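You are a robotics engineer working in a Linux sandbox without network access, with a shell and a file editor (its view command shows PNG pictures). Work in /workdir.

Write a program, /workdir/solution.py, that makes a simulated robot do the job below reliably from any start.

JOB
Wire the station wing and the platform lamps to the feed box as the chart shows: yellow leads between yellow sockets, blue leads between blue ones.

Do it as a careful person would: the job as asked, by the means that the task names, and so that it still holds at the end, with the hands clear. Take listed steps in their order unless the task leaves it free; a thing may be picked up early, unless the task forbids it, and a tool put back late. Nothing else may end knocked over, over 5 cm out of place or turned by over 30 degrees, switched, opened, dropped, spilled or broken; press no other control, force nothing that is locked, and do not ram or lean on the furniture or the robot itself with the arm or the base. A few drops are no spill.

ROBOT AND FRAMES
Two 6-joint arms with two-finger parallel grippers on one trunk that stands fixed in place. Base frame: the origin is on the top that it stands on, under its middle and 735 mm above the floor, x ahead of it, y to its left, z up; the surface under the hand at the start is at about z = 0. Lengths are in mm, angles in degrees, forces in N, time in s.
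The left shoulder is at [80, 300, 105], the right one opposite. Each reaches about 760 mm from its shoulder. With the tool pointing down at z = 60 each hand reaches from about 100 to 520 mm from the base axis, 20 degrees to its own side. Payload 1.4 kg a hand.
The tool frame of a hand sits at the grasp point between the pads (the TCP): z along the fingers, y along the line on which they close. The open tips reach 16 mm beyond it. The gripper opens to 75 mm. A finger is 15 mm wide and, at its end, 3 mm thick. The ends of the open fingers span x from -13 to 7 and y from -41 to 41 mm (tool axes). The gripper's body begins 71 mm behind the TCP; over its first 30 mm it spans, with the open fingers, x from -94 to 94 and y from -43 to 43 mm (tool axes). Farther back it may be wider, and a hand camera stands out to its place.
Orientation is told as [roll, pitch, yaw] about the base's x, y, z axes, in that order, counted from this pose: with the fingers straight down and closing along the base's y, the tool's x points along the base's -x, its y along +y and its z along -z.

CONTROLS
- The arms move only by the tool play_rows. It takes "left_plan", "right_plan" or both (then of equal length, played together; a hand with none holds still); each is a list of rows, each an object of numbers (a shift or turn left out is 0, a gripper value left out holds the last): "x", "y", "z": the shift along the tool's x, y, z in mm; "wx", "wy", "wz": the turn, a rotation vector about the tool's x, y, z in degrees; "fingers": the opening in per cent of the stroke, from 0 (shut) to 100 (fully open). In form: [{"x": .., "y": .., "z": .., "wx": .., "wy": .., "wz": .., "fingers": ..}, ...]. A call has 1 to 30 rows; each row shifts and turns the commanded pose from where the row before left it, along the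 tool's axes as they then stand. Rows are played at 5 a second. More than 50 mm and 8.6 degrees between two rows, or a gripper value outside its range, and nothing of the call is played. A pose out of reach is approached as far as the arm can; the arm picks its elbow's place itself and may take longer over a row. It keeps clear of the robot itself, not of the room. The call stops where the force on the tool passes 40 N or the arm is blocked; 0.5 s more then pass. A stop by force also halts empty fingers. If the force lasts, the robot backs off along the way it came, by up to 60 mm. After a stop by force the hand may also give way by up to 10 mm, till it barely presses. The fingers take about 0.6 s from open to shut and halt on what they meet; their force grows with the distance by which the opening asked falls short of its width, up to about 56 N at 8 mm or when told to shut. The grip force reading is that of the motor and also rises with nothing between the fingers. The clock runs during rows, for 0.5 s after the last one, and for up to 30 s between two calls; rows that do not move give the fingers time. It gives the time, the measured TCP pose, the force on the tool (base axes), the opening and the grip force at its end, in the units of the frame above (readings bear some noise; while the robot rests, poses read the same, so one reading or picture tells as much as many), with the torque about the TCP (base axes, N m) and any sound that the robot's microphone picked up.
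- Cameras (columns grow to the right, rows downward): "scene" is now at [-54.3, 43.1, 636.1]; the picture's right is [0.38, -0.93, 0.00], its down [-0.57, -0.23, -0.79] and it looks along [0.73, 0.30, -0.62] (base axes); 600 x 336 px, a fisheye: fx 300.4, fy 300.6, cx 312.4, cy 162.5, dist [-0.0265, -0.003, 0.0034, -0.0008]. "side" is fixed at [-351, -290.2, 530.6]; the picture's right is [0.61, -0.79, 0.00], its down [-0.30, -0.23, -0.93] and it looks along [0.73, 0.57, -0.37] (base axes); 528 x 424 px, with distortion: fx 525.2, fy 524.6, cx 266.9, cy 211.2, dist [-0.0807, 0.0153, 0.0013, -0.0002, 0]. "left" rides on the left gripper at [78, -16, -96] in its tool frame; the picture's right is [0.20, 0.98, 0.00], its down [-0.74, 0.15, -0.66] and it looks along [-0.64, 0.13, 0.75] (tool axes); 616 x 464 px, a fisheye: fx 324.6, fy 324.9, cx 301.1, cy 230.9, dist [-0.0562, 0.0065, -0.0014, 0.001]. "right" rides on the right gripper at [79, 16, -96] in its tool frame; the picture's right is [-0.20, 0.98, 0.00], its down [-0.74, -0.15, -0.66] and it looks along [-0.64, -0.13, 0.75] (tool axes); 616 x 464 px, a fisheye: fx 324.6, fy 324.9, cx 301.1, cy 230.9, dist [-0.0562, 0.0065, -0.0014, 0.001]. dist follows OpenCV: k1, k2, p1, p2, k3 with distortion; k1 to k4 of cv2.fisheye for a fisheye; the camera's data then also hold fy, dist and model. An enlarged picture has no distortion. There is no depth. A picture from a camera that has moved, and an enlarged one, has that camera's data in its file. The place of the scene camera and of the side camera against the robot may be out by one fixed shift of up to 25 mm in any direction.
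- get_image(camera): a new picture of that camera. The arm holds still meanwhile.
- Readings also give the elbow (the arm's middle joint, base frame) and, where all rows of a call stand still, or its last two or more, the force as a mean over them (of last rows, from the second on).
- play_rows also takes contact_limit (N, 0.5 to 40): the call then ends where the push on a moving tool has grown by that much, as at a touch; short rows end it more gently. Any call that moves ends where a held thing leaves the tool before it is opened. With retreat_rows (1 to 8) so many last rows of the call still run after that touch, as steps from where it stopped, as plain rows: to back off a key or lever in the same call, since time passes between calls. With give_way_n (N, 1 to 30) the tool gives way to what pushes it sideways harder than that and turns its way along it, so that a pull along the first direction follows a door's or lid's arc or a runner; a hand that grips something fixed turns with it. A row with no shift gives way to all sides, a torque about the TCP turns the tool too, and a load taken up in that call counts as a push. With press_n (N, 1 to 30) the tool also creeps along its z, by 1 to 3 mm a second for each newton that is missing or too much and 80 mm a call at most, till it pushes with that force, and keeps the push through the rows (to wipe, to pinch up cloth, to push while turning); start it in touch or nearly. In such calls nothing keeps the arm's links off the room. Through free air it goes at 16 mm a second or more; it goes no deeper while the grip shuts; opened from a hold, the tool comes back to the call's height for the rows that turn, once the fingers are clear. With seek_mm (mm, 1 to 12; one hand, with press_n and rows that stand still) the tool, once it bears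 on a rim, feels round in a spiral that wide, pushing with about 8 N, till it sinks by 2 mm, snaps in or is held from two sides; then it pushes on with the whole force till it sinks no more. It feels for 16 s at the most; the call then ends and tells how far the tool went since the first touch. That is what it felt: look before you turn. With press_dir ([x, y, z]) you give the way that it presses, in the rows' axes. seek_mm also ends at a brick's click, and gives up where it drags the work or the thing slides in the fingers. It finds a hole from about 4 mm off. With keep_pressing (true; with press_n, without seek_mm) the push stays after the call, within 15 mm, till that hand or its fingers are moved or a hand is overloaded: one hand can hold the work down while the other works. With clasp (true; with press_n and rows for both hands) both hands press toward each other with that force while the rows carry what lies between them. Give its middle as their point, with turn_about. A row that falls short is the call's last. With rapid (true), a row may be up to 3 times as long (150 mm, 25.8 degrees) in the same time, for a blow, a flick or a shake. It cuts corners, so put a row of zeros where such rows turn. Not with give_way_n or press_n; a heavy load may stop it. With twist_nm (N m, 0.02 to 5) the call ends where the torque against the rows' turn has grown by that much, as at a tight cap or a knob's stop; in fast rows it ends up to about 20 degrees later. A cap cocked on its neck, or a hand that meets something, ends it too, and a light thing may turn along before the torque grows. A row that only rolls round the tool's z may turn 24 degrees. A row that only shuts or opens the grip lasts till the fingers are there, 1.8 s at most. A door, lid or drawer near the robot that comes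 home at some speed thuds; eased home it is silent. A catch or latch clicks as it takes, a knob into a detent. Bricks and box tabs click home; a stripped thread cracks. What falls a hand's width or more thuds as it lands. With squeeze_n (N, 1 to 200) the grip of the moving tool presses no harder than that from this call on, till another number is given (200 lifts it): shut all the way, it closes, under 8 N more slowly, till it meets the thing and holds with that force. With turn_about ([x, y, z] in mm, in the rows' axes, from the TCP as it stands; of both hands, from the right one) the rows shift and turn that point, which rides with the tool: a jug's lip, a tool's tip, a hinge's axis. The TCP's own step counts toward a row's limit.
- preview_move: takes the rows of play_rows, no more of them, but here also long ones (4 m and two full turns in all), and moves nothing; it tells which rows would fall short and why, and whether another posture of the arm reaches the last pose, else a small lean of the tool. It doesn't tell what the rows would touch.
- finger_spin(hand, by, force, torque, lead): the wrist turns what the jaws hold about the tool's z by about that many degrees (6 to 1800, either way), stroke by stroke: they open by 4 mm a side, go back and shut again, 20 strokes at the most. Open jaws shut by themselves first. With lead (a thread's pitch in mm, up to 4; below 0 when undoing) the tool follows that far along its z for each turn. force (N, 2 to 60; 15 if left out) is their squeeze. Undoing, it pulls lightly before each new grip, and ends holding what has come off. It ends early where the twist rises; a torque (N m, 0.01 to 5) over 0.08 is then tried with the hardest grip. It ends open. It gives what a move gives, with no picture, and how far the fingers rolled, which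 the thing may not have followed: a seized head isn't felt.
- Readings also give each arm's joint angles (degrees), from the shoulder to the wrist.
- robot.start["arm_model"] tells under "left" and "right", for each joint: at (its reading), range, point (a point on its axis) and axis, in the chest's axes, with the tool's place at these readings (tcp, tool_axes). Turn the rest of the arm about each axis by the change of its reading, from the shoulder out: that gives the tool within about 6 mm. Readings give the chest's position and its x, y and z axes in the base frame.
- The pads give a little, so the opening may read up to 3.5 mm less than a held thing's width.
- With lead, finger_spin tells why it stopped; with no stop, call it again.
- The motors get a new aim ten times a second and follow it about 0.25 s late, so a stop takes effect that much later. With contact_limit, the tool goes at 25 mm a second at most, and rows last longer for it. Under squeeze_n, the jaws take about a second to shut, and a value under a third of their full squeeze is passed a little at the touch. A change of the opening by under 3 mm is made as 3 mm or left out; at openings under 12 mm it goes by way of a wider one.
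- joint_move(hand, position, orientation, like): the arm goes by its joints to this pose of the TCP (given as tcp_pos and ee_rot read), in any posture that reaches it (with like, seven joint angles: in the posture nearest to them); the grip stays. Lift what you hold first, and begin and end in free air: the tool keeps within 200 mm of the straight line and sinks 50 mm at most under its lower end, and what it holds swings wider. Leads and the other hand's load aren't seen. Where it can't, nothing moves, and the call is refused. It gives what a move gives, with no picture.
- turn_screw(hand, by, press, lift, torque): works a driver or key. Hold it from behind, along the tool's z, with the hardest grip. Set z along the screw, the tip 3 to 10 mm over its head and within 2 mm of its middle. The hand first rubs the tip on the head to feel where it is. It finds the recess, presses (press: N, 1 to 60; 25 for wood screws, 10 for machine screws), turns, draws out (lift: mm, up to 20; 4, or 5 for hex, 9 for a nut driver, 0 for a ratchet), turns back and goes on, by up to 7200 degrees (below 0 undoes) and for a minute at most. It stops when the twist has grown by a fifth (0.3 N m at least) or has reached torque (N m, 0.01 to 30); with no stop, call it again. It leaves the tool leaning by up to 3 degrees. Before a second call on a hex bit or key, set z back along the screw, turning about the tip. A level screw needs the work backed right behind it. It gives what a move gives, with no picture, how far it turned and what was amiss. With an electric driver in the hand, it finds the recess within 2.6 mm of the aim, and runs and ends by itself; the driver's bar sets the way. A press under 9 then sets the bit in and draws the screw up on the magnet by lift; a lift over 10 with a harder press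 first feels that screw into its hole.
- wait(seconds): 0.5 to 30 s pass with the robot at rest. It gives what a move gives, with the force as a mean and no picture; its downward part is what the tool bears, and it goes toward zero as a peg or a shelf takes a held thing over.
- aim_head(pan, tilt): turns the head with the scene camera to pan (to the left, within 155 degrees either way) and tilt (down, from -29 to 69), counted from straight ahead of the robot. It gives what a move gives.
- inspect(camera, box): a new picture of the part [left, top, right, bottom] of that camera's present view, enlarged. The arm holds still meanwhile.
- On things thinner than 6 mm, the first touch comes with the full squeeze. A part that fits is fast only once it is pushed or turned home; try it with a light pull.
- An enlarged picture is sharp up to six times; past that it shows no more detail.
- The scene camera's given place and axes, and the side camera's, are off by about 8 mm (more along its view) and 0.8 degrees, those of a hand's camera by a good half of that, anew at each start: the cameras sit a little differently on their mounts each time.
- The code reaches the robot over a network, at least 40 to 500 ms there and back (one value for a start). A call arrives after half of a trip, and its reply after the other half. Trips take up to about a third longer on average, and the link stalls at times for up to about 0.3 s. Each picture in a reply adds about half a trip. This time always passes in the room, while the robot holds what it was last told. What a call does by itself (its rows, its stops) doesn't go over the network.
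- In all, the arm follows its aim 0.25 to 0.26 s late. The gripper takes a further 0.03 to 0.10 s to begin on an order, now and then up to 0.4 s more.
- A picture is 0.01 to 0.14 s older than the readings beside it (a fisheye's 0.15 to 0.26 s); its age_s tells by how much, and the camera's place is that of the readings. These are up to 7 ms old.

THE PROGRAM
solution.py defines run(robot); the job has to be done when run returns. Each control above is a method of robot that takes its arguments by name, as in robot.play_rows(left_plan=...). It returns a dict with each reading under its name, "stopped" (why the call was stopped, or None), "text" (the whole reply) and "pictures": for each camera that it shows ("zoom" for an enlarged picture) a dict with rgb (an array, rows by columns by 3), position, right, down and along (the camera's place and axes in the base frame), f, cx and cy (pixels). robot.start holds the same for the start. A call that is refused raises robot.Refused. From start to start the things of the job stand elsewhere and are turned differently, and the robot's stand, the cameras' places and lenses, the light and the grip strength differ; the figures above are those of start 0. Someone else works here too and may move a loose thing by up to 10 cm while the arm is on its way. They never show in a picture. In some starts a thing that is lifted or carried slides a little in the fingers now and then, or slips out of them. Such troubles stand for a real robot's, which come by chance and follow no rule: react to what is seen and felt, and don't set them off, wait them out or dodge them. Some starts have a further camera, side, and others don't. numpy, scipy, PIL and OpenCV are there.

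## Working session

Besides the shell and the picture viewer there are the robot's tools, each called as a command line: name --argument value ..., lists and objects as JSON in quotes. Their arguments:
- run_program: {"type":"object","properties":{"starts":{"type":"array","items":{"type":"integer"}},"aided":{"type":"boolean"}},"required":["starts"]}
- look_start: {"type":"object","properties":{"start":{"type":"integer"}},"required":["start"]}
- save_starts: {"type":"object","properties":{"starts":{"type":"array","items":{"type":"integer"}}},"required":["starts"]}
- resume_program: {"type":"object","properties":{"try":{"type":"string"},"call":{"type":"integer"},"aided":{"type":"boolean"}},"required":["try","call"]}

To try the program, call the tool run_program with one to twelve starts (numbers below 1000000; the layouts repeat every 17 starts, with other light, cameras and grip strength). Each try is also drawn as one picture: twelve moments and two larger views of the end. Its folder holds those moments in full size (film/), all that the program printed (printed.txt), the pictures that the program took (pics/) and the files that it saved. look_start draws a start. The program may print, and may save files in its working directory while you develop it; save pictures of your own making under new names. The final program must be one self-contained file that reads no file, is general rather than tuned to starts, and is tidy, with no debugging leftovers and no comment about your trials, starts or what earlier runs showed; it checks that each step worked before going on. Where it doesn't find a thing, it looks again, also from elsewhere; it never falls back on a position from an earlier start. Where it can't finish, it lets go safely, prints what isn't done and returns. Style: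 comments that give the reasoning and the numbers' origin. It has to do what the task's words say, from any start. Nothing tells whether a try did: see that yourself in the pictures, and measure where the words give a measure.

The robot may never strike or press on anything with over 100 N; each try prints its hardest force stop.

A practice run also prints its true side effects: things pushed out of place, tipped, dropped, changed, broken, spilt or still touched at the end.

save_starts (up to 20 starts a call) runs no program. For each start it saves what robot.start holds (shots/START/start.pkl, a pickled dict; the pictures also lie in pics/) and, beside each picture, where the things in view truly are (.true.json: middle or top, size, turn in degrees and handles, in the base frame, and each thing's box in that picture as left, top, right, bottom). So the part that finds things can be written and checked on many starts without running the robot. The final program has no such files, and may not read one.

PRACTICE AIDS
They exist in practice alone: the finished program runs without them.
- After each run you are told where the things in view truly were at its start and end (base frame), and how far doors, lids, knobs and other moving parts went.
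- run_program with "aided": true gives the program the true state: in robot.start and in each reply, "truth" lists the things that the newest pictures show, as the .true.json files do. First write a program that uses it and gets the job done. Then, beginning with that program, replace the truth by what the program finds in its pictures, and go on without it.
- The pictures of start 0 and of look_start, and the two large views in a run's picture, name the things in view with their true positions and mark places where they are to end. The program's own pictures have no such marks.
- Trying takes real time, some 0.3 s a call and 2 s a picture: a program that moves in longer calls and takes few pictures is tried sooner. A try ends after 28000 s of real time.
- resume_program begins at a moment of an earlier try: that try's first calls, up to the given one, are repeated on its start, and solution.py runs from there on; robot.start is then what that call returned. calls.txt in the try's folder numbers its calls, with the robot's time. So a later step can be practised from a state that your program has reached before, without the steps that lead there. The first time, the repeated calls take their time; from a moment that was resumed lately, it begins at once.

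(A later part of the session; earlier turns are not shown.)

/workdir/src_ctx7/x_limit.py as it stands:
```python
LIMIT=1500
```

```bash
cd /workdir && cat src/p7_work.py
```

```text
# ---------------------------------------------------------------- picking up and putting down
# A plug lies flat but goes in upright, so the hand must turn by 90 degrees with it. It holds the
# plug leaning back as far as its body allows, and then stands 56 degrees from upright at the socket.

TILT = 34.0
TILTS = (TILT, 25, 15, 5, -5, -15, -25)
OPEN = 22.0   # 4.5 mm of play beside a plug, and clear of its neighbour 34 mm away
HOVER = 16.0  # the fingertips then pass 5 mm over a lying plug


def hold(tilt=TILT, reverse=False, shy=0.0):
    """A lying plug's pose in the tool's frame when the open fingertips touch the table on both sides of it.
    Its pin points to the camera's side unless `reverse`. At full tilt the fingers end 5 mm short of
    its shoulder: the pads then hold 16 mm of the body, which keeps it from pivoting under the push.
    To get past a neighbour, the hand can shy away from one side by some mm, and lean twice as many degrees."""
    axes = turn(-tilt * EY) @ turn((180 - 2 * shy) * EX)
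    lowest = max(-axes[:, 2] @ corner for corner in product((7, -8), (-OPEN / 2, OPEN / 2), [16]))
    middle = axes @ (0.2 * tilt - 0.5, shy, AXIS_HEIGHT - lowest)
    axes = axes @ turn(180 * reverse * EZ)
    return pose(axes, middle - axes @ MIDDLE)


def around(plug):
    return apply(plug, [(PIN + 3, 0, 0), (-40, 0, 0), (-13, 15, 0), (-13, -15, 0)])


class Picker:
    """Gets a lying plug into the fingers at full tilt."""

    def __init__(self, hand):
        self.hand, self.arm, self.calibration = hand, hand.arm, hand.calibration
        self.held = None    # the pose of the plug in the fingers, in the tool's frame
        self.seen = None    # the same in the camera's frame, once it has been measured
        self.origin = None  # the tool's pose where the fingers shut

    def leeway(self, plug, grip, obstacles, room=3.0):
        """How far the hand keeps off the obstacles with this grip; below 0 also where it cannot reach."""
        tool = flat(plug) @ inverse(grip)
        # Bent beyond 152 degrees, the elbow folds the hand against the arm's own foot.
        unfolded = 152 - self.calibration.joints(tool)[2]
        if min(self.hand.room(tool), unfolded) < room or self.hand.room(shifted(tool, HOVER * EZ)) < 0:
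            return -99
        return clearance(tool, OPEN, obstacles)

    def best_grip(self, plug, colour, obstacles, top, failed=()):
        """The cost, the arguments for `hold` and the leeway of the easiest grip on this plug."""
        options = []
        for tilt, reverse in product(TILTS, (False, True)):
            detour = 60 if reverse else 0 if tilt == TILT else 15
            detour += sum(30 for old in failed if abs(old[0] - tilt) < 15 and old[1] == reverse)
            for shy in (0, 2, -2):
                leeway = self.leeway(plug, hold(tilt, reverse, shy), obstacles)
                if leeway == -99 and not shy:
                    break
                tool = flat(plug) @ inverse(hold(tilt, reverse, shy))
                risk = top.clutter(tool, plug, colour) + self.hand.stretch(self.calibration.joints(tool))
                options.append((detour + abs(tilt - 15) / 5 + 4 * abs(shy) + 6 * max(4 - leeway, 0) ** 1.5 + risk,
                                (tilt, reverse, shy), leeway))
        return min(options, default=(np.inf, None, -99))

    def free_place(self, plug, colour, grip, obstacles, top, anchor):
        """The nearest pose to which the plug can be carried with this grip, and where it can be held at
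        full tilt. `anchor` is where its cord is fast, if anywhere."""
        tilt, reverse, _ = grip
        heading, foot, options = heading_of(plug[:3, 0]), self.hand.foot(), []
        for x, y, by in product(range(-290, -89, 20), range(-300, 301, 20), range(-180, 180, 10)):
            place = np.array([x, y, AXIS_HEIGHT])
            if anchor is None or np.linalg.norm(place - anchor) < 370:
                # The cord bends least if the plug swings about a point a finger's length behind it.
                swing = apply(plug, MIDDLE - 60 * EX) + 60 * towards(heading + by)
                # The arm works best from 220 to 420 mm out.
                awkward = max(abs(np.linalg.norm((place - foot)[:2]) - 320) - 100, 0)
                options.append((np.linalg.norm(place - swing) + abs(by) + 1.5 * awkward, place, by))
        best = (np.inf, None)
        for cost, place, by in sorted(options, key=lambda option: option[0]):
            if cost > best[0]:
                break
            target = lying(place, heading + by)
            # After a reversed grip the hand has to let go, and the cord then undoes up to half of the turn.
            then = [(0, hold(15)), (-np.clip(by / 2, -40, 40), hold(15))] if reverse else [(0, hold())]
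            needs = [(0, hold(tilt, reverse)), *then]
            if all(self.leeway(lying(place, heading + by + more), need, obstacles, 6) > 7 for more, need in needs):
                tool = target @ inverse(hold())
                cost += top.clutter(tool, plug, colour, 10) + 8 * self.hand.stretch(self.calibration.joints(tool))
                best = min(best, (cost, target), key=lambda b: b[0])
        if best[1] is None:
            raise Trouble("there is no free place to turn the plug at")
        return best[1]

    def go_over(self, tool, height, margin=40):
        """Travels to that height over this pose of the tool."""
        q = self.calibration.joints(tool)
        if self.hand.room(tool) < -5 or not self.hand.travel(self.hand.corrected(q, tool, shifted(tool, height * EZ)), margin):
            raise Trouble("the hand cannot get there")

    def see_lying(self, guesses, colour):
        """The pose of the plug that lies near one of these poses, as the hand's camera sees it."""
        camera = self.hand.camera()
        close = self.hand.enlarged(camera, np.concatenate([around(guess) for guess in guesses]))
        plug, merit, height = None, 0, apply(guesses[0], MIDDLE)[2]
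        starts = [(0, 0, 0), *((*by, 0) for by in ((6, 0), (-6, 0), (0, 4), (0, -4))),
                  (0, 0, 14), (0, 0, -14), (12, 0, 0), (-12, 0, 0)]
        for roll, (along, aside, by), guess in product((0, 30), starts, guesses):
            start = lying(apply(guess, MIDDLE + (along, aside, 0)), heading_of(guess[:3, 0]) + by) @ pose(turn(roll * EX))
            fit, share = fit_plug(close, camera, start, colour, (8, 5, 10, 5, 5, 4), self.hand.past_fingers)
            # A fit that floats over the table or sinks into it has most likely caught the wrong edges.
            share -= 0.02 * max(abs(apply(fit, MIDDLE)[2] - height) - 3, 0)
            if share > merit:
                plug, merit = fit, share
            if merit > 0.72:
                break
        say('  lying', merit and apply(plug, MIDDLE).round(1), merit and round(heading_of(plug[:3, 0])), merit and np.degrees(plug[2, :2]).round(0), round(merit, 2), (roll, along, aside, by))
        dump('lying', close, camera=camera, guesses=guesses, colour=colour, tool=self.hand.tool(), width=self.arm.width, fit=plug, share=merit)
        if merit < 0.3:
            raise Trouble("the plug is not clearly seen")
        return plug

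    def find(self, plug, colour):
        """Looks for the plug from above; the head's camera may have had it some mm wrong, or it was moved."""
        wide, camera, _ = self.hand.look()
        middle, heading = apply(plug, MIDDLE), heading_of(plug[:3, 0])
        top = TopView([wide], self.hand.camera(), middle - 80, middle + 80, level_of(plug))
        found = [apply(p, MIDDLE) for p, *_ in top.plugs(colour, 0.65) if abs(p[:3, 0] @ plug[:3, 0]) > 0.9]
        nearest = min(found, key=lambda place: np.linalg.norm(place - middle), default=middle)
        dump('find', wide, camera=camera, plug=plug, colour=colour)
        # Its twin lies 40 mm away.
        if np.linalg.norm(nearest - middle) > 18 + self.hand.stretch(self.arm.q):
            nearest = middle
        return self.see_lying([lying(nearest, heading), lying(middle, heading)], colour)

    def land(self, plug, colour, grip, width):
        """Sets the fingertips down on the table so that the plug lies at `grip` in the tool's frame.
        They hover, looking and correcting, till the slanting way down will pass on either side of
        the plug's widest line and end at the right point of its length."""
        arm, hand = self.arm, self.hand
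        # Open fingers hide less of the plug, but if they shut on the way down they could pinch a hanging cord.
        arm.grip(60 if width else 0)
        self.go_over(flat(plug) @ inverse(grip), 52)
        plug = self.find(plug, colour)
        arm.grip(width)
        goal = arm.q
        for attempt in range(6):
            axes = flat(plug)[:3, :3]
            up = axes @ (hand.rising(plug) @ axes * (HOVER, HOVER - AXIS_HEIGHT, HOVER))
            goal = hand.corrected(goal, hand.tool(), shifted(flat(plug) @ inverse(grip), up), 1 if attempt < 2 else 0.7)
            if not hand.arrive(goal):
                raise Trouble("the hand met something over the plug")
            plug = self.see_lying([plug], colour)
            miss = apply(hand.tool() @ grip, MIDDLE) - apply(plug, MIDDLE) - up
            along, aside, _ = (miss - miss[2] * hand.rising(plug)) @ axes
            say('  hover', round(along, 1), round(aside, 1), round(miss[2], 1))
            if max(abs(along) - 0.5, abs(aside), abs(miss[2]) - 3.5) < 1.3 + 0.3 * attempt:
                # Pressed onto the table, leaning fingers would skid forward; so they come down by steps.
                for short in (3, 0, 0):
                    height = apply(hand.tool() @ grip, MIDDLE)[2] - apply(plug, MIDDLE)[2]
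                    if height > 1.3:
                        hand.sink(height - short)
                say('  landed', (apply(hand.tool() @ grip, MIDDLE) - apply(plug, MIDDLE)) @ flat(plug)[:3, :3], arm.reply['left_contact_force'])
                return plug
        raise Trouble("the fingers do not come to rest beside the plug")

    def nudge(self, plug, colour, way, obstacles):
        """Draws a plug so far away from the board with the shut fingers."""
        arm, hand, middle, skin = self.arm, self.hand, apply(plug, MIDDLE), skin_of([plug])
        # The tips, 6 mm thick, go down just behind the plug, or midway between its flat top and the box's face.
        behind = skin[np.abs(skin[:, 1] - middle[1]) < 9, 0].max() + 5
        tip = np.array([min(behind, (middle[0] + FRONT) / 2 + 2), middle[1], 0])
        tall = obstacles[obstacles[:, 2] > DECK + 4]
        tools = [pose(turn(-15 * EY) @ turn(heading * EZ) @ turn(-tilt * EY) @ turn(180 * EX), tip) @ pose(place=-16 * EZ)
                 for heading in (90, -90) for tilt in (0, 10, -10, 20, -20)]
        tool = max(tools, key=lambda t: min(hand.room(t), 8) + min(clearance(t, 0, tall), 3))
        say('  NUDGE', way, tip, [round(hand.room(t)) for t in tools], round(hand.room(tool)), round(clearance(tool, 0, tall), 1))
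        grip = inverse(tool) @ flat(plug)
        plug = self.land(plug, colour, grip, 0)
        # The soft wrist trails by some mm, so the readings have to tell when the stroke is done.
        goal, end = raised(arm.q, -6), apply(plug, MIDDLE)[0] - way + 6.4 + 3
        for _ in range(15):
            left = apply(hand.tool(), 16 * EZ)[0] - end
            say('  stroke', round(left, 1), apply(hand.tool(), 16 * EZ), arm.reply['left_contact_force'])
            if left < 1.5:
                break
            goal = hand.corrected(goal, hand.tool(), shifted(hand.tool(), -max(0.6 * left, 3) * EX))
            arm.sweep([goal], 1, 5)
        dump('nudged', hand.picture())
        self.lift()

    def lift(self):
        """Lifts the hand off the table: first with the shoulder alone, then up and away from the board."""
        self.hand.sink(-12)
        self.hand.shift(35 * EZ - 8 * EX)

    def shut(self, grip, colour):
        self.arm.grip(0)
        self.held, self.seen, self.origin = grip, None, self.hand.tool()
        say('  grip', self.arm.width, self.arm.reply['t'])
        self.lift()
        self.see_held(colour)

    def see_held(self, colour, close=None):
        """Measures how the plug sits in the fingers; it may have slid or turned since the last look."""
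        # The pads give, so the body's 11 to 13 mm read as 9.5 to 12.
        if self.arm.width < 7.5:
            self.held = None
            raise Trouble("the plug is not in the fingers")
        mount = self.calibration.mount()
        close = close or self.hand.enlarged(mount, around(self.held))

        def clear(points):
            return (np.abs(points[:, 1]) < 4) | (points @ (0.83, 0, 0.56) > 16)

        def fit(start, near, lowering=3):
            return fit_plug(close, mount, start, colour, (10, 8, 2, 4, 2, lowering), clear, near)

        def better(a, b):
            return b if b[1] > a[1] else a

        # Gloss on the plug can make it look smaller, and so farther off. Hence it counts as being where it was
        # last seen, unless that fits clearly worse; and a new fit is tried nearer to the camera as well.
        best = kept = (None, 0) if self.seen is None else fit(mount @ self.seen, True, 0.1)
        if kept[1] < 0.75:
            best = (self.held, 0)
            for lower, shift, roll, pivot in product((0, 4), (0, -4, 4, 9), (0, 30), (0, -7, 7, -15)):
                best = better(best, fit(self.held @ pose(turn(pivot * EY) @ turn(roll * EX), (shift, 0, -lower)), False))
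                if best[1] > 0.82:
                    break
            rough, sight = best[0], unit(apply(best[0], MIDDLE) - mount[:3, 3])
            for nearer, shift in product((4, 8), (0, -1, 1)):
                best = better(best, fit(shifted(rough, -nearer * sight) @ pose(place=shift * nearer / 8 * EX), True))
            best = best if best[1] > kept[1] + 0.1 else kept
        say('  held', best[1] and turn_of(inverse(hold()) @ best[0]).round(0), best[1] and (apply(inverse(hold()) @ best[0], MIDDLE) - MIDDLE).round(1), round(best[1], 2), self.arm.width, 'kept' if best is kept else 'new')
        dump('held', close, camera=mount, guess=self.held, colour=colour, width=self.arm.width, fit=best[0], share=best[1])
        if best[1] < 0.4:
            raise Trouble("the plug in the fingers is not clearly seen")
        self.held, self.seen = best[0], inverse(mount) @ best[0]

    def sits_well(self):
        """Whether the held plug's shoulder stands clear of the fingertips, with enough of its body between them.
        With the hand over 62 degrees from upright at the socket, its camera would touch the table."""
        along, _, up = apply(inverse(hold()) @ self.held, MIDDLE) - MIDDLE
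        return -4.5 < along < 5.5 and -5 < up < 4 and 42 < np.degrees(np.arccos(self.held[2, 0])) < 62 and self.arm.width < 13.2

    def put_down(self, tool):
        """Brings the hand down at this pose, till the fingertips bear on the table."""
        self.go_over(tool, 30, 20)
        self.hand.arrive(self.calibration.joints(shifted(tool, 10 * self.hand.rising(tool))))
        self.hand.sink(13 + 3 * self.hand.give())  # 3 mm for the calibration's doubt, and 3 N

    def let_go(self):
        self.arm.grip(OPEN, squeeze_n=200)
        self.held = None
        self.lift()

    def put_back(self):
        """Ends a step that went wrong: whatever is in the fingers goes back to where it was taken from."""
        with suppress(Trouble):
            if self.held is not None:
                self.put_down(self.origin)
        self.let_go()

    def pivot(self, target, colour, tilt):
        """Lays the plug down and leans the hand back to full tilt. The table keeps the plug level, so that
        it turns between the lightly shut pads and its cord cannot pull it away."""
        arm = self.arm
        self.put_down(target @ inverse(hold(tilt)))
        # Where the hand stopped is where the table is; it aims under that, to keep in touch with 4 N.
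        level = apply(self.hand.tool() @ hold(tilt), MIDDLE)[2]
        target = shifted(target, (level - AXIS_HEIGHT - 2 - 4 * self.hand.give()) * EZ)
        say('  down', level - AXIS_HEIGHT, arm.reply['left_contact_force'])
        arm.grip(0, squeeze_n=5)
        arm.follow([self.calibration.joints(target @ inverse(hold(t)))
                    for t in np.linspace(tilt, TILT + 1, int((TILT - tilt) / 3) + 2)[1:]])
        height = apply(self.hand.tool() @ hold(), MIDDLE)[2] - level
        say('  pivoted', difference(self.hand.tool(), target @ inverse(hold()))[:5], round(height, 1), arm.width, arm.reply['left_contact_force'])
        self.hand.sink(max(height, 0) + 3)  # the calibration is 3 mm out between postures that differ so much
        # For a moment the fingers are just loose, so that the plug drops flat onto the table.
        arm.grip(16, squeeze_n=200)
        self.shut(hold(), colour)

    def grasp(self, plug, colour, grip):
        self.land(plug, colour, hold(*grip), OPEN)
        self.shut(hold(*grip[:2]), colour)

    def make_ready(self, plug, colour, grip, obstacles, top, anchor, later):
        """Tells whether the plug that was grasped is now held as it must be. If it is meant for `later`, or was
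        grasped the wrong way round, it is laid down instead where it will be easy to get."""
        tilt, reverse, _ = grip
        if tilt == TILT and not (reverse or later) and self.sits_well():
            return True
        target = self.free_place(plug, colour, grip, obstacles, top, anchor)
        say('  CLEAR to' if later else '  TURN to' if reverse else '  REGRIP at', apply(target, MIDDLE).round(0), round(heading_of(target[:3, 0])))
        if reverse or later:
            self.put_down(target @ inverse(hold(tilt, reverse)))
            self.let_go()
            return False
        self.pivot(target, colour, tilt)
        if not self.sits_well():
            raise Trouble("the plug does not sit well in the fingers")
        return True


# ---------------------------------------------------------------- plugging in

HOME = 13.0  # a pin that is seen this deep, of its 14 mm, is home


class Plugger:
    """Puts the held plug into a socket."""

    def __init__(self, picker, socket, colour):
        self.picker, self.hand, self.arm, self.calibration = picker, picker.hand, picker.arm, picker.calibration
        self.socket, self.colour = socket, colour
        self.camera = None  # the camera's pose at the last look
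        self.tip = None     # and where the pin's tip was then, counted from the socket

    def upright(self, grip, wish=0):
        """The pose of a plug that is home in the socket, for a hand with this grip that heads as near
        to `wish` as its joints and the neighbouring plugs allow."""
        radial = heading_of(self.socket - self.hand.foot())
        neighbours = skin_of(standing(other) for other in self.hand.taken if (other != self.socket).any())

        def merit(heading):
            tool = standing(self.socket, heading) @ inverse(grip)
            return (min(self.hand.room(tool), 12) * 10 + min(clearance(tool, OPEN, neighbours), 8) * 10
                    - abs(heading - wish) * 0.6 - abs(heading - radial) * 0.5)

        return standing(self.socket, max(range(-45, 46, 5), key=merit))

    def see(self, camera):
        """Measures the camera's pose, which is near `camera`, and the place of the pin's tip. Plug and socket
        are seen in the same picture, so that the arm's errors play no part."""
        to_tool = inverse(self.calibration.mount())
        points = np.r_[around(camera @ to_tool @ self.picker.held), [self.socket + (0, 12, -4), self.socket - (0, 12, 4)]]
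        close, wide = self.hand.enlarged(camera, points), self.hand.picture()
        self.picker.see_held(self.colour, close)
        best = (camera, None, 0, 0)
        for drop in (0, 4, -4, 8):
            best = max(best, track_board([wide], shifted(camera, -drop * EZ)), key=lambda fit: fit[3])
            if best[2] > 0.7:
                break
        camera, _, share, count = track_board([close, wide], best[0], (5, 3, 3))
        say('  socket tip', (apply(camera @ self.picker.seen, PIN * EX) - self.socket).round(1), 'lean', -np.degrees((camera @ self.picker.seen)[:2, 0]).round(1), round(share, 2), count, self.arm.reply['left_contact_force'])
        say_if(False, share < 0.55 and dump('nosocket', wide, camera=camera))
        if share < 0.4:
            raise Trouble("the socket is not clearly seen")
        self.camera, self.tip = camera, apply(camera @ self.picker.seen, PIN * EX) - self.socket

    def depth(self, before, likely):
        """How deep the pin is in the hole; as `before` if that cannot be seen. A snap tells that it is all but home."""
        depth = before
        with suppress(Trouble):
            self.see(shifted(self.camera, -(PIN if self.arm.snapped else likely) * EZ - self.tip))
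            # Within 12 mm of a socket, only its hole lets the pin go lower than the box's top.
            depth = -self.tip[2] * (np.linalg.norm(self.tip[:2]) < 12)
        return max(depth, 12 * self.arm.snapped)

    def aim(self, home):
        """Brings the pin's tip to 3.5 mm over where it would enter a plug at `home`."""
        hand, goal = self.hand, self.arm.q
        hole = home[:3, 3] - self.socket
        # On the way down the shoulder will lean the plug 2 degrees forward, so it starts leaning back.
        home = home @ pose(place=PIN * EX) @ pose(turn(2 * EY)) @ pose(place=-PIN * EX)
        wide, self.camera, _ = hand.look()
        dump('aim', wide, camera=self.camera)
        self.picker.see_held(self.colour)
        for attempt in range(8):
            if not self.picker.sits_well():
                raise Trouble("the plug has slid in the fingers")
            # The plug's roll about its own axis is of no account.
            axis = self.picker.held[:3, 0]
            up = unit(np.cross(axis, -EY))
            held = pose(np.c_[axis, np.cross(up, axis), up], self.picker.held[:3, 3])
            wanted = shifted(home, PIN * EZ + (9 if attempt == 0 else 3.5) * hand.rising(home)) @ inverse(held)
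            goal = hand.corrected(goal, self.camera @ inverse(self.calibration.mount()), wanted, 1 if attempt < 2 else 0.6)
            before = hand.camera()
            if not hand.arrive(goal, steeply=False):
                raise Trouble("the hand met something over the socket")
            self.see(hand.camera() @ inverse(before) @ self.camera)
            # The hole's funnel takes the pin from 2 mm off.
            if np.linalg.norm(self.tip - hole - self.tip[2] * hand.rising(home)) < 0.7 + 0.2 * attempt and self.tip[2] < 11:
                return
        raise Trouble("the pin does not come to rest over the socket")

    def push(self, force):
        """Presses down on the plug. 25 N would bend the soft wrist by 25 degrees, so each joint is commanded ahead
        of where it is by just its share of a straight downward force, and by its friction."""
        arm, board = self.arm, self.calibration.board()
        lead = lead_for(arm.q, apply(board, self.socket), -force * board[:3, 2])
        commands = np.linspace(arm.command, arm.q + lead + (0, LAG_UP[1], LAG_UP[2], -LAG_DOWN[3], 0, 0), 4)[1:]
        played = arm.reaches(commands) and arm.play(commands, 2)
        say('  press', force, played, (arm.command - arm.q).round(1), (np.array(arm.reply['left_contact_force']) @ board[:3, :3]).round(1))
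        return played

    def ease(self):
        """Under a push the joints are wound up like springs; they must be eased before the fingers open."""
        arm = self.arm
        arm.play(np.linspace(arm.command, arm.q, int(np.abs(arm.command - arm.q).max() / 3) + 2)[1:])

    def drive_home(self, depth, forces):
        """Presses with these forces in turn, till the plug is seen to be home; tells how deep it got."""
        first = inverse(tool_at(self.arm.q))
        for force in forces:
            if depth > HOME:
                break
            # If the hand has turned by 7 degrees, the plug is turning in the fingers.
            holding = self.push(force) and np.linalg.norm(turn_of(first @ tool_at(self.arm.q))) < 7
            if self.arm.snapped or depth > 11 or not holding or force == forces[-1]:
                depth = self.depth(depth, max(depth, 9))
            if not holding:
                break
        return depth

    def leave(self):
        """Lets go of the standing plug and draws the fingers straight back."""
        self.ease()
        self.arm.grip(OPEN)
        self.picker.held = None
        self.hand.shift(-45 * self.hand.tool()[:3, 2], 8)

    def insert(self, wish):
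        """Puts the held plug into the socket and lets go of it; tells how deep it stands."""
        arm, hand, home = self.arm, self.hand, self.upright(hold(), wish)
        say('  SOCKET', self.socket[1], round(heading_of(-home[:3, 2])))
        if not hand.travel(self.calibration.joints(shifted(home @ inverse(hold()), home[:3, 2] * 25 + 50 * EZ))):
            raise Trouble("the way to the socket is blocked")
        aside = np.zeros(3)
        for _ in range(4):
            self.aim(shifted(home, aside))
            arm.snapped = False
            # The pin slides in freely for 4 mm; if it has not under 8 N, it stands on the rim.
            hand.sink(self.tip[2] + 5)
            self.push(8)
            depth = self.depth(0, 5)
            # Beyond 22 N the wrist trails so far that the robot may take the arm to be blocked.
            depth = self.drive_home(depth, range(10, 23, 2) if depth > 2 else ())
            if depth > 4:
                self.leave()
                say('  INSERTED', arm.snapped, round(depth, 1), arm.reply['t'])
                return depth
            say('  MISSED', self.tip)
            aside = np.clip(aside - 0.3 * self.tip * (1, 1, 0), -1.5, 1.5)
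            self.ease()
            hand.shift(20 * EZ, 5)
        raise Trouble("the pin does not find the hole")

    def seat(self, depth):
        """Pushes home a plug that stands only so deep in the socket; tells how deep it then is, or None if none is there.
        A steeper grip halves the lever on the wrist, so that it can push harder."""
        arm, hand, picker = self.arm, self.hand, self.picker
        for steeper in (26, 21, 16, 10, 0):
            grip = hold() @ pose(place=MIDDLE + 2 * EX) @ pose(turn(steeper * EY)) @ pose(place=-MIDDLE - 2 * EX)
            tool = shifted(self.upright(grip), (PIN - depth) * EZ) @ inverse(grip)
            if hand.room(tool) > 6:
                break
        say('  SEAT', self.socket[1], round(depth, 1), steeper, round(heading_of(tool[:3, 2])))
        arm.grip(OPEN)
        if not hand.travel(self.calibration.joints(shifted(tool, -60 * tool[:3, 2]))):
            raise Trouble("the way to the socket is blocked")
        goal, self.camera = arm.q, hand.look()[1]
        try:
            for back in (25, 0, 0, 0, 0):
                goal = hand.corrected(goal, self.camera @ inverse(self.calibration.mount()), shifted(tool, -back * tool[:3, 2]))
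                if not hand.arrive(goal):
                    raise Trouble("the hand met something at the socket")
                wide, self.camera, _ = hand.look()
                dump('seat', wide, camera=self.camera)
                say('  seat', back, difference(self.camera @ inverse(self.calibration.mount()), tool).round(1))
                if np.linalg.norm((self.camera @ inverse(self.calibration.mount()) - tool)[:3, 3]) < 2:
                    break
            if arm.grip(0) < 7.5:
                return None
            say('  grip', arm.width)
            picker.held, picker.seen, self.tip, arm.snapped = grip, None, -depth * EZ, False
            depth = max(depth, self.drive_home(depth, (6, 10, 14, 17, 20, 23, 26, 29, 32, 35)))
        finally:
            self.leave()
        say('  SEATED', arm.snapped, round(depth, 1), arm.reply['t'])
        return depth
```

```bash
cd /workdir && cat src/p8_job.py
```

```text
# ---------------------------------------------------------------- the job

CHART = (("STATION WING", "WING"), ("PLATFORM", "LAMPS"))
# Ever wider searches for plugs: how far the parked arm swings, in case that it hides one,
# the least mark that counts, in case that cords lie across one, and the levels that one may have fallen on.
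SEARCHES = ((0, 1.35, LEVELS[:1]), (-40, 1.35, LEVELS), (25, 1.15, LEVELS[:1]), (0, 0.95, LEVELS))


def gap(a, b):
    """How unlike two poses of a plug are, in mm; a degree counts as half of one."""
    return (np.linalg.norm(apply(a, MIDDLE) - apply(b, MIDDLE))
            + abs(wrapped(heading_of(a[:3, 0]) - heading_of(b[:3, 0]))) / 2)


class End:
    """One end of a lead, and the socket that it is meant for."""

    def __init__(self, plug, pair, colour):
        self.plug, self.seen = plug, True  # where its plug was last seen lying, and whether that was just now
        self.pair, self.socket = pair, socket_place(pair, colour)
        self.depth = None  # how deep the hand left it in the socket; 0 if the hand got there but cannot tell
        self.stands = False  # whether it is seen to be there
        self.tries, self.nudges, self.pushes = 0, 0, 0  # how often it was gone for, nudged free and pushed once more
        self.failed = []  # the grips that came to nothing

    @property
    def done(self):
        return self.stands and self.depth > HOME

    @property
    def at_feed_box(self):
        return abs(self.socket[1]) < STRIP

    @property
    def hemmed_in(self):
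        """Whether its plug lies so near the board that the fingers could not get it once cords hang there."""
        x, y, _ = apply(self.plug, MIDDLE)
        return x > -64 and abs(y) < END


class Lead:
    def __init__(self, colour, plugs, pairs):
        """Seen along the plugs, the left one goes to the left socket; the other way round,
        the cord would twist into a loop over the sockets."""
        plugs = plugs if apply(inverse(plugs[0]), plugs[1][:3, 3])[1] < 0 else plugs[::-1]
        self.colour, self.handled = colour, False
        self.ends = [End(plug, pair, colour) for plug, pair in zip(plugs, sorted(pairs, key=PAIRS.get, reverse=True))]

    @property
    def loose(self):
        return [end for end in self.ends if not end.stands]

    @property
    def anchor(self):
        """Where its cord is fast, if anywhere."""
        return next((end.socket for end in self.ends if end.stands), None)

    def unlikeness(self, plugs):
        """How unlikely it is that its loose plugs now lie there (None: are not seen). A lead that the hand has
        left alone lies as before, or was shifted as a whole; the square root lets one plug go far."""
        before = [end.plug for end in self.loose]
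        cost = sum(15 if new is None else np.sqrt(gap(new, old)) * (0.5 if self.handled else 1)
                   for new, old in zip(plugs, before))
        if len(plugs) == 2 and plugs[0] is not None and plugs[1] is not None:
            cost = min(cost, 7 + 2 * np.sqrt(gap(plugs[0] @ inverse(before[0]) @ before[1], plugs[1])))
        return cost


def pair_up(colour, plugs):
    """The two leads of a colour. A lead is laid out doubled, with its plugs side by side.
    The one whose cord lies farther left goes to the station, which is on the left."""
    def apart(a, b):
        return min(gap(a @ pose(place=(0, side, 0)), b) for side in (-40, 40))

    order = min(permutations(plugs, 4), key=lambda p: apart(*p[:2]) + apart(*p[2:]))
    couples = sorted((order[:2], order[2:]), key=lambda couple: -apply(couple[0], (-150, 0, 0))[1])
    return [Lead(colour, couple, pairs) for couple, pairs in zip(couples, CHART)]


class Job:
    def __init__(self, robot):
        self.robot, self.arm, self.survey = robot, Arm(robot), Survey(robot)
        self.hand = self.picker = None
        self.leads = []
        self.missed = []  # the poses at which the hand found no plug to hold

    def park_right_hand(self):
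        """The right hand has no part in the job; it goes up and back, clear of the cords."""
        start = self.robot.start
        roll, pitch, yaw = start["right_ee_rot"]
        tool = pose(turn(yaw * EZ) @ turn(pitch * EY) @ turn(roll * EX) @ DOWN, start["right_tcp_pos"])
        step = inverse(tool) @ pose(turn(-30 * EY) @ DOWN, (310, -300, 300))
        count = int(max(np.linalg.norm(step[:3, 3]) / 30, np.linalg.norm(turn_of(step)) / 6)) + 1
        self.robot.play_rows(right_plan=rows_for(step, count))

    def prepare(self):
        self.park_right_hand()
        q = self.arm.q
        self.arm.sweep([np.r_[q[0], PARKED[1:]], PARKED])
        if not self.survey.find_board():
            raise Trouble("the board was not found")
        say('board', self.survey.board[:3, 3], heading_of(self.survey.board[:3, 0]))
        self.hand = Hand(self.robot, self.arm, self.survey.board)
        self.picker = Picker(self.hand)
        if not self.hand.calibrate():
            raise Trouble("the hand's camera did not find the board")

    def ends(self):
        return [(lead, end) for lead in self.leads for end in lead.ends]

    def lying(self):
        return [(lead, end) for lead, end in self.ends() if end.seen and not end.stands]

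    def loose_plugs(self, colour, count, least, levels):
        """The poses of up to `count` lying plugs. A place loses credit each time that nothing was got there."""
        marked = [(mark - 0.15 * sum(gap(plug, other) < 12 for other in self.missed), plug) for level in levels
                  for plug, mark in self.survey.plugs(colour, count + (1 if least > 1.3 else 4), level, self.hand.taken)]
        plugs = []
        for mark, plug in sorted(marked, key=lambda pair: -pair[0]):
            if mark > least and all(np.linalg.norm(apply(plug, MIDDLE) - apply(other, MIDDLE)) > 11 for other in plugs):
                plugs.append(plug)
        return plugs[:count]

    def look(self, swing, least, levels):
        """Sees which plugs stand in their sockets, finds the loose ones anew and tells each to its lead."""
        parked = PARKED + (swing, 0, 0, 0, 0, 0)
        if not self.hand.travel(parked):
            self.arm.grip(75)  # in case that a cord has caught on the fingers
            self.hand.travel(parked)
        self.survey.look()
        for lead, end in self.ends():
            end.stands = end.depth is not None and self.survey.filled(end.socket, lead.colour) > (0.2 if end.depth else 0.55)
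        self.hand.taken = [end.socket for _, end in self.ends() if end.stands]
        for colour in OUTSIDE:
            leads = [lead for lead in self.leads if lead.colour == colour]
            loose = [end for lead in leads for end in lead.loose]
            if not leads:
                plugs = self.loose_plugs(colour, 4, least, levels)
                self.leads += pair_up(colour, plugs) if len(plugs) == 4 else []
            elif loose:
                plugs, first = self.loose_plugs(colour, len(loose), least, levels), len(leads[0].loose)
                order = min(permutations(plugs + [None] * (len(loose) - len(plugs))),
                            key=lambda p: leads[0].unlikeness(p[:first]) + leads[1].unlikeness(p[first:]))
                for end, plug in zip(loose, order):
                    end.seen = plug is not None
                    end.plug = plug if end.seen else end.plug
                    say_if(not end.seen, 'NOTE unseen', colour, end.pair)
                for lead in leads:
                    lead.handled &= not all(end.seen for end in lead.loose)

    def obstacles(self, end):
        return self.hand.obstacles(end.plug, [other.plug for _, other in self.lying() if other is not end])

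    def turn_of_hand(self, end):
        """The heading that the hand should have at this end's socket. A plug's cord arches to the hand's side,
        along the feed box, and would come down on the other pair's sockets. So the pair that is filled first
        gets a hand turned by 40 degrees, which lays its cords to the front: the one that the arm can reach so."""
        wish = 40 * np.sign(heading_of(-self.hand.foot()))
        return wish if end.at_feed_box and wish * end.socket[1] < 0 else 0

    def turn_at_feed_box(self, end):
        """The feed box comes last, and each of its pairs is filled from the middle outwards."""
        return 300 + 120 * (self.turn_of_hand(end) == 0) + 1.5 * abs(end.socket[1])

    def rank(self, lead, end):
        """The order of the ends. Those for the station and the platform come first, the lead nearest the board
        first, while no cords hang there; and so does any plug that has to be got away from the board."""
        if not end.at_feed_box or end.hemmed_in:
            return -0.6 * max(other.plug[0, 3] for other in lead.loose)
        return self.turn_at_feed_box(end)

    def choose(self):
        """The next step, if there is one."""
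        for lead, end in self.ends():
            if end.stands and not end.done and end.pushes < 2:
                return partial(self.seat, lead, end)
        best = (np.inf, None)
        for lead, end in sorted(self.lying(), key=lambda pair: self.rank(*pair)):
            cost = self.rank(lead, end) + 12 * end.tries ** 2
            if end.tries < 12 and cost < best[0]:
                effort, grip, leeway = self.picker.best_grip(end.plug, lead.colour, self.obstacles(end), self.survey.top, end.failed)
                say('    option', lead.colour, end.pair, apply(end.plug, MIDDLE).round(0), round(heading_of(end.plug[:3, 0])), round(cost), np.round(effort), grip, round(leeway, 1))
                cost += min(effort, 200) / 5
                if grip is not None and cost < best[0]:
                    best = (cost, partial(self.plug_in, lead, end, grip, leeway))
        return best[1]

    def make_room(self, end, leeway):
        """Nudges this end's plug or a neighbour, if that gives the fingers more room; tells whether it did."""
        def leeway_after(moved, way):
            plugs = {other: shifted(other.plug, -way * (other is moved) * EX) for _, other in self.lying()}
            plug = plugs.pop(end)
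            obstacles = self.hand.obstacles(plug, plugs.values())
            return max(self.picker.leeway(plug, hold(tilt), obstacles) for tilt in TILTS)

        options = [(min(leeway_after(other, way), 9) - way / 20, lead, other, way) for lead, other in self.lying()
                   if np.linalg.norm((other.plug - end.plug)[:3, 3]) < 50 and level_of(other.plug) == 0
                   for way in (6, 9, 12, 15, 20)]
        after, lead, other, way = max(options, key=lambda option: option[0], default=(-99, None, None, 0))
        if after > leeway + 1:
            lead.handled = True
            end.nudges += 1
            self.picker.nudge(other.plug, lead.colour, way, self.obstacles(other))
        return after > leeway + 1

    def plug_in(self, lead, end, grip, leeway):
        say('PLUG', lead.colour, end.pair, apply(end.plug, MIDDLE).round(0), round(heading_of(end.plug[:3, 0])), grip, round(leeway, 1), self.arm.reply['t'])
        end.tries += 1
        lead.handled = True
        try:
            # After three nudges, every other try is a grip, however tight.
            if leeway < 2.5 and (end.nudges < 3 or end.tries % 2) and self.make_room(end, leeway):
                return
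            self.picker.grasp(end.plug, lead.colour, grip)
        except Trouble:
            end.failed.append(grip)
            self.missed.append(end.plug)
            raise
        later = end.at_feed_box and end.hemmed_in and any(
            self.rank(*pair) < self.turn_at_feed_box(end) for pair in self.lying() if pair[1] is not end)
        if self.picker.make_ready(end.plug, lead.colour, grip, self.obstacles(end), self.survey.top, lead.anchor, later):
            end.depth, end.pushes = 0, 0
            end.depth = Plugger(self.picker, end.socket, lead.colour).insert(self.turn_of_hand(end))
            self.hand.taken.append(end.socket)

    def seat(self, lead, end):
        end.pushes += 1
        # A plug that stands by itself is about half way in, if not more.
        end.depth = Plugger(self.picker, end.socket, lead.colour).seat(max(end.depth, 7))

    def undone(self):
        done = [(end.pair, lead.colour) for lead, end in self.ends() if end.done]
        return [f"{colour} at {pair}" for pairs in CHART for pair in pairs for colour in OUTSIDE if (pair, colour) not in done]

    def work(self):
        """Looks, takes a step and looks again, till all plugs are seen to stand or no search finds anything to do."""
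        search = 0
        while search < len(SEARCHES):
            say_if(search, 'NOTE search', search)
            self.look(*SEARCHES[search])
            if not self.undone():
                break
            if self.arm.reply['t'] > LIMIT: break  # DEV
            step = self.choose()
            search = 0 if step else search + 1
            try:
                if step:
                    step()
            except (Trouble, self.robot.Refused) as trouble:
                say('TROUBLE', trouble)
                self.picker.put_back()


def run(robot):
    job = Job(robot)
    try:
        job.prepare()
        job.work()
    except (Trouble, robot.Refused) as trouble:
        print("Stopped:", trouble)
    say('FINAL', [(end.pair[:1] + lead.colour[0], round(float(end.depth or 0), 1)) for lead, end in job.ends()])
    print("Not plugged in: " + ", ".join(job.undone()) if job.undone() else "All eight plugs are home.")
```

```bash
cd /workdir; cat build.py; cat src/x_common.py src/x_limit.py src/x12.py; cat edit.py
```

```text
import sys,glob,re
parts=sorted(glob.glob('/workdir/src/p[0-9]_*.py'))
src=''.join(open(p).read() for p in parts)
open('/workdir/core.py','w').write(src)
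if sys.argv[1:]==['final']:
    src=''.join(l for l in src.splitlines(True) if not re.match(r'\s*(say|say_if|dump)\(',l) and '# DEV' not in l)
else:
    for extra in sys.argv[1:]: src+='\n\n'+open(extra).read()
open('/workdir/solution.py','w').write(src)
import pickle,os
np.set_printoptions(precision=2,suppress=True,linewidth=200)
LOG=open('log.txt','w'); DUMPS=[0]; META=open('meta.pkl','wb')
def say(*a): print(*a,file=LOG,flush=True)
def dump(tag,p,**extra):
    DUMPS[0]+=1; name=f'd{DUMPS[0]:03d}_{tag}.jpg'
    cv2.imwrite(name,p.rgb[...,::-1].astype(np.uint8),[cv2.IMWRITE_JPEG_QUALITY,95,cv2.IMWRITE_JPEG_SAMPLING_FACTOR,cv2.IMWRITE_JPEG_SAMPLING_FACTOR_444])
    pickle.dump(dict(name=name,tag=tag,focal=p.focal,centre=p.centre,read=p.read,fisheye=p.fisheye,**extra),META); META.flush()
    say('   #',DUMPS[0],tag)
def say_if(c,*a):
    if c: say(*a)
LIMIT=1900
LIMIT=130
_run=run
def run(robot):
    robot.start["pictures"]={"left":robot.get_image(camera="left")["pictures"]["left"]}
    _run(robot)
P1,P2,P3,P4,P5,P6,P7,P8=[__import__('glob').glob(f'/workdir/src/p{i}_*.py')[0] for i in range(1,9)]
def sub(path, old, new):
    s=open(path).read()
    assert s.count(old)==1, (path, old, s.count(old))
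    open(path,'w').write(s.replace(old,new))
```

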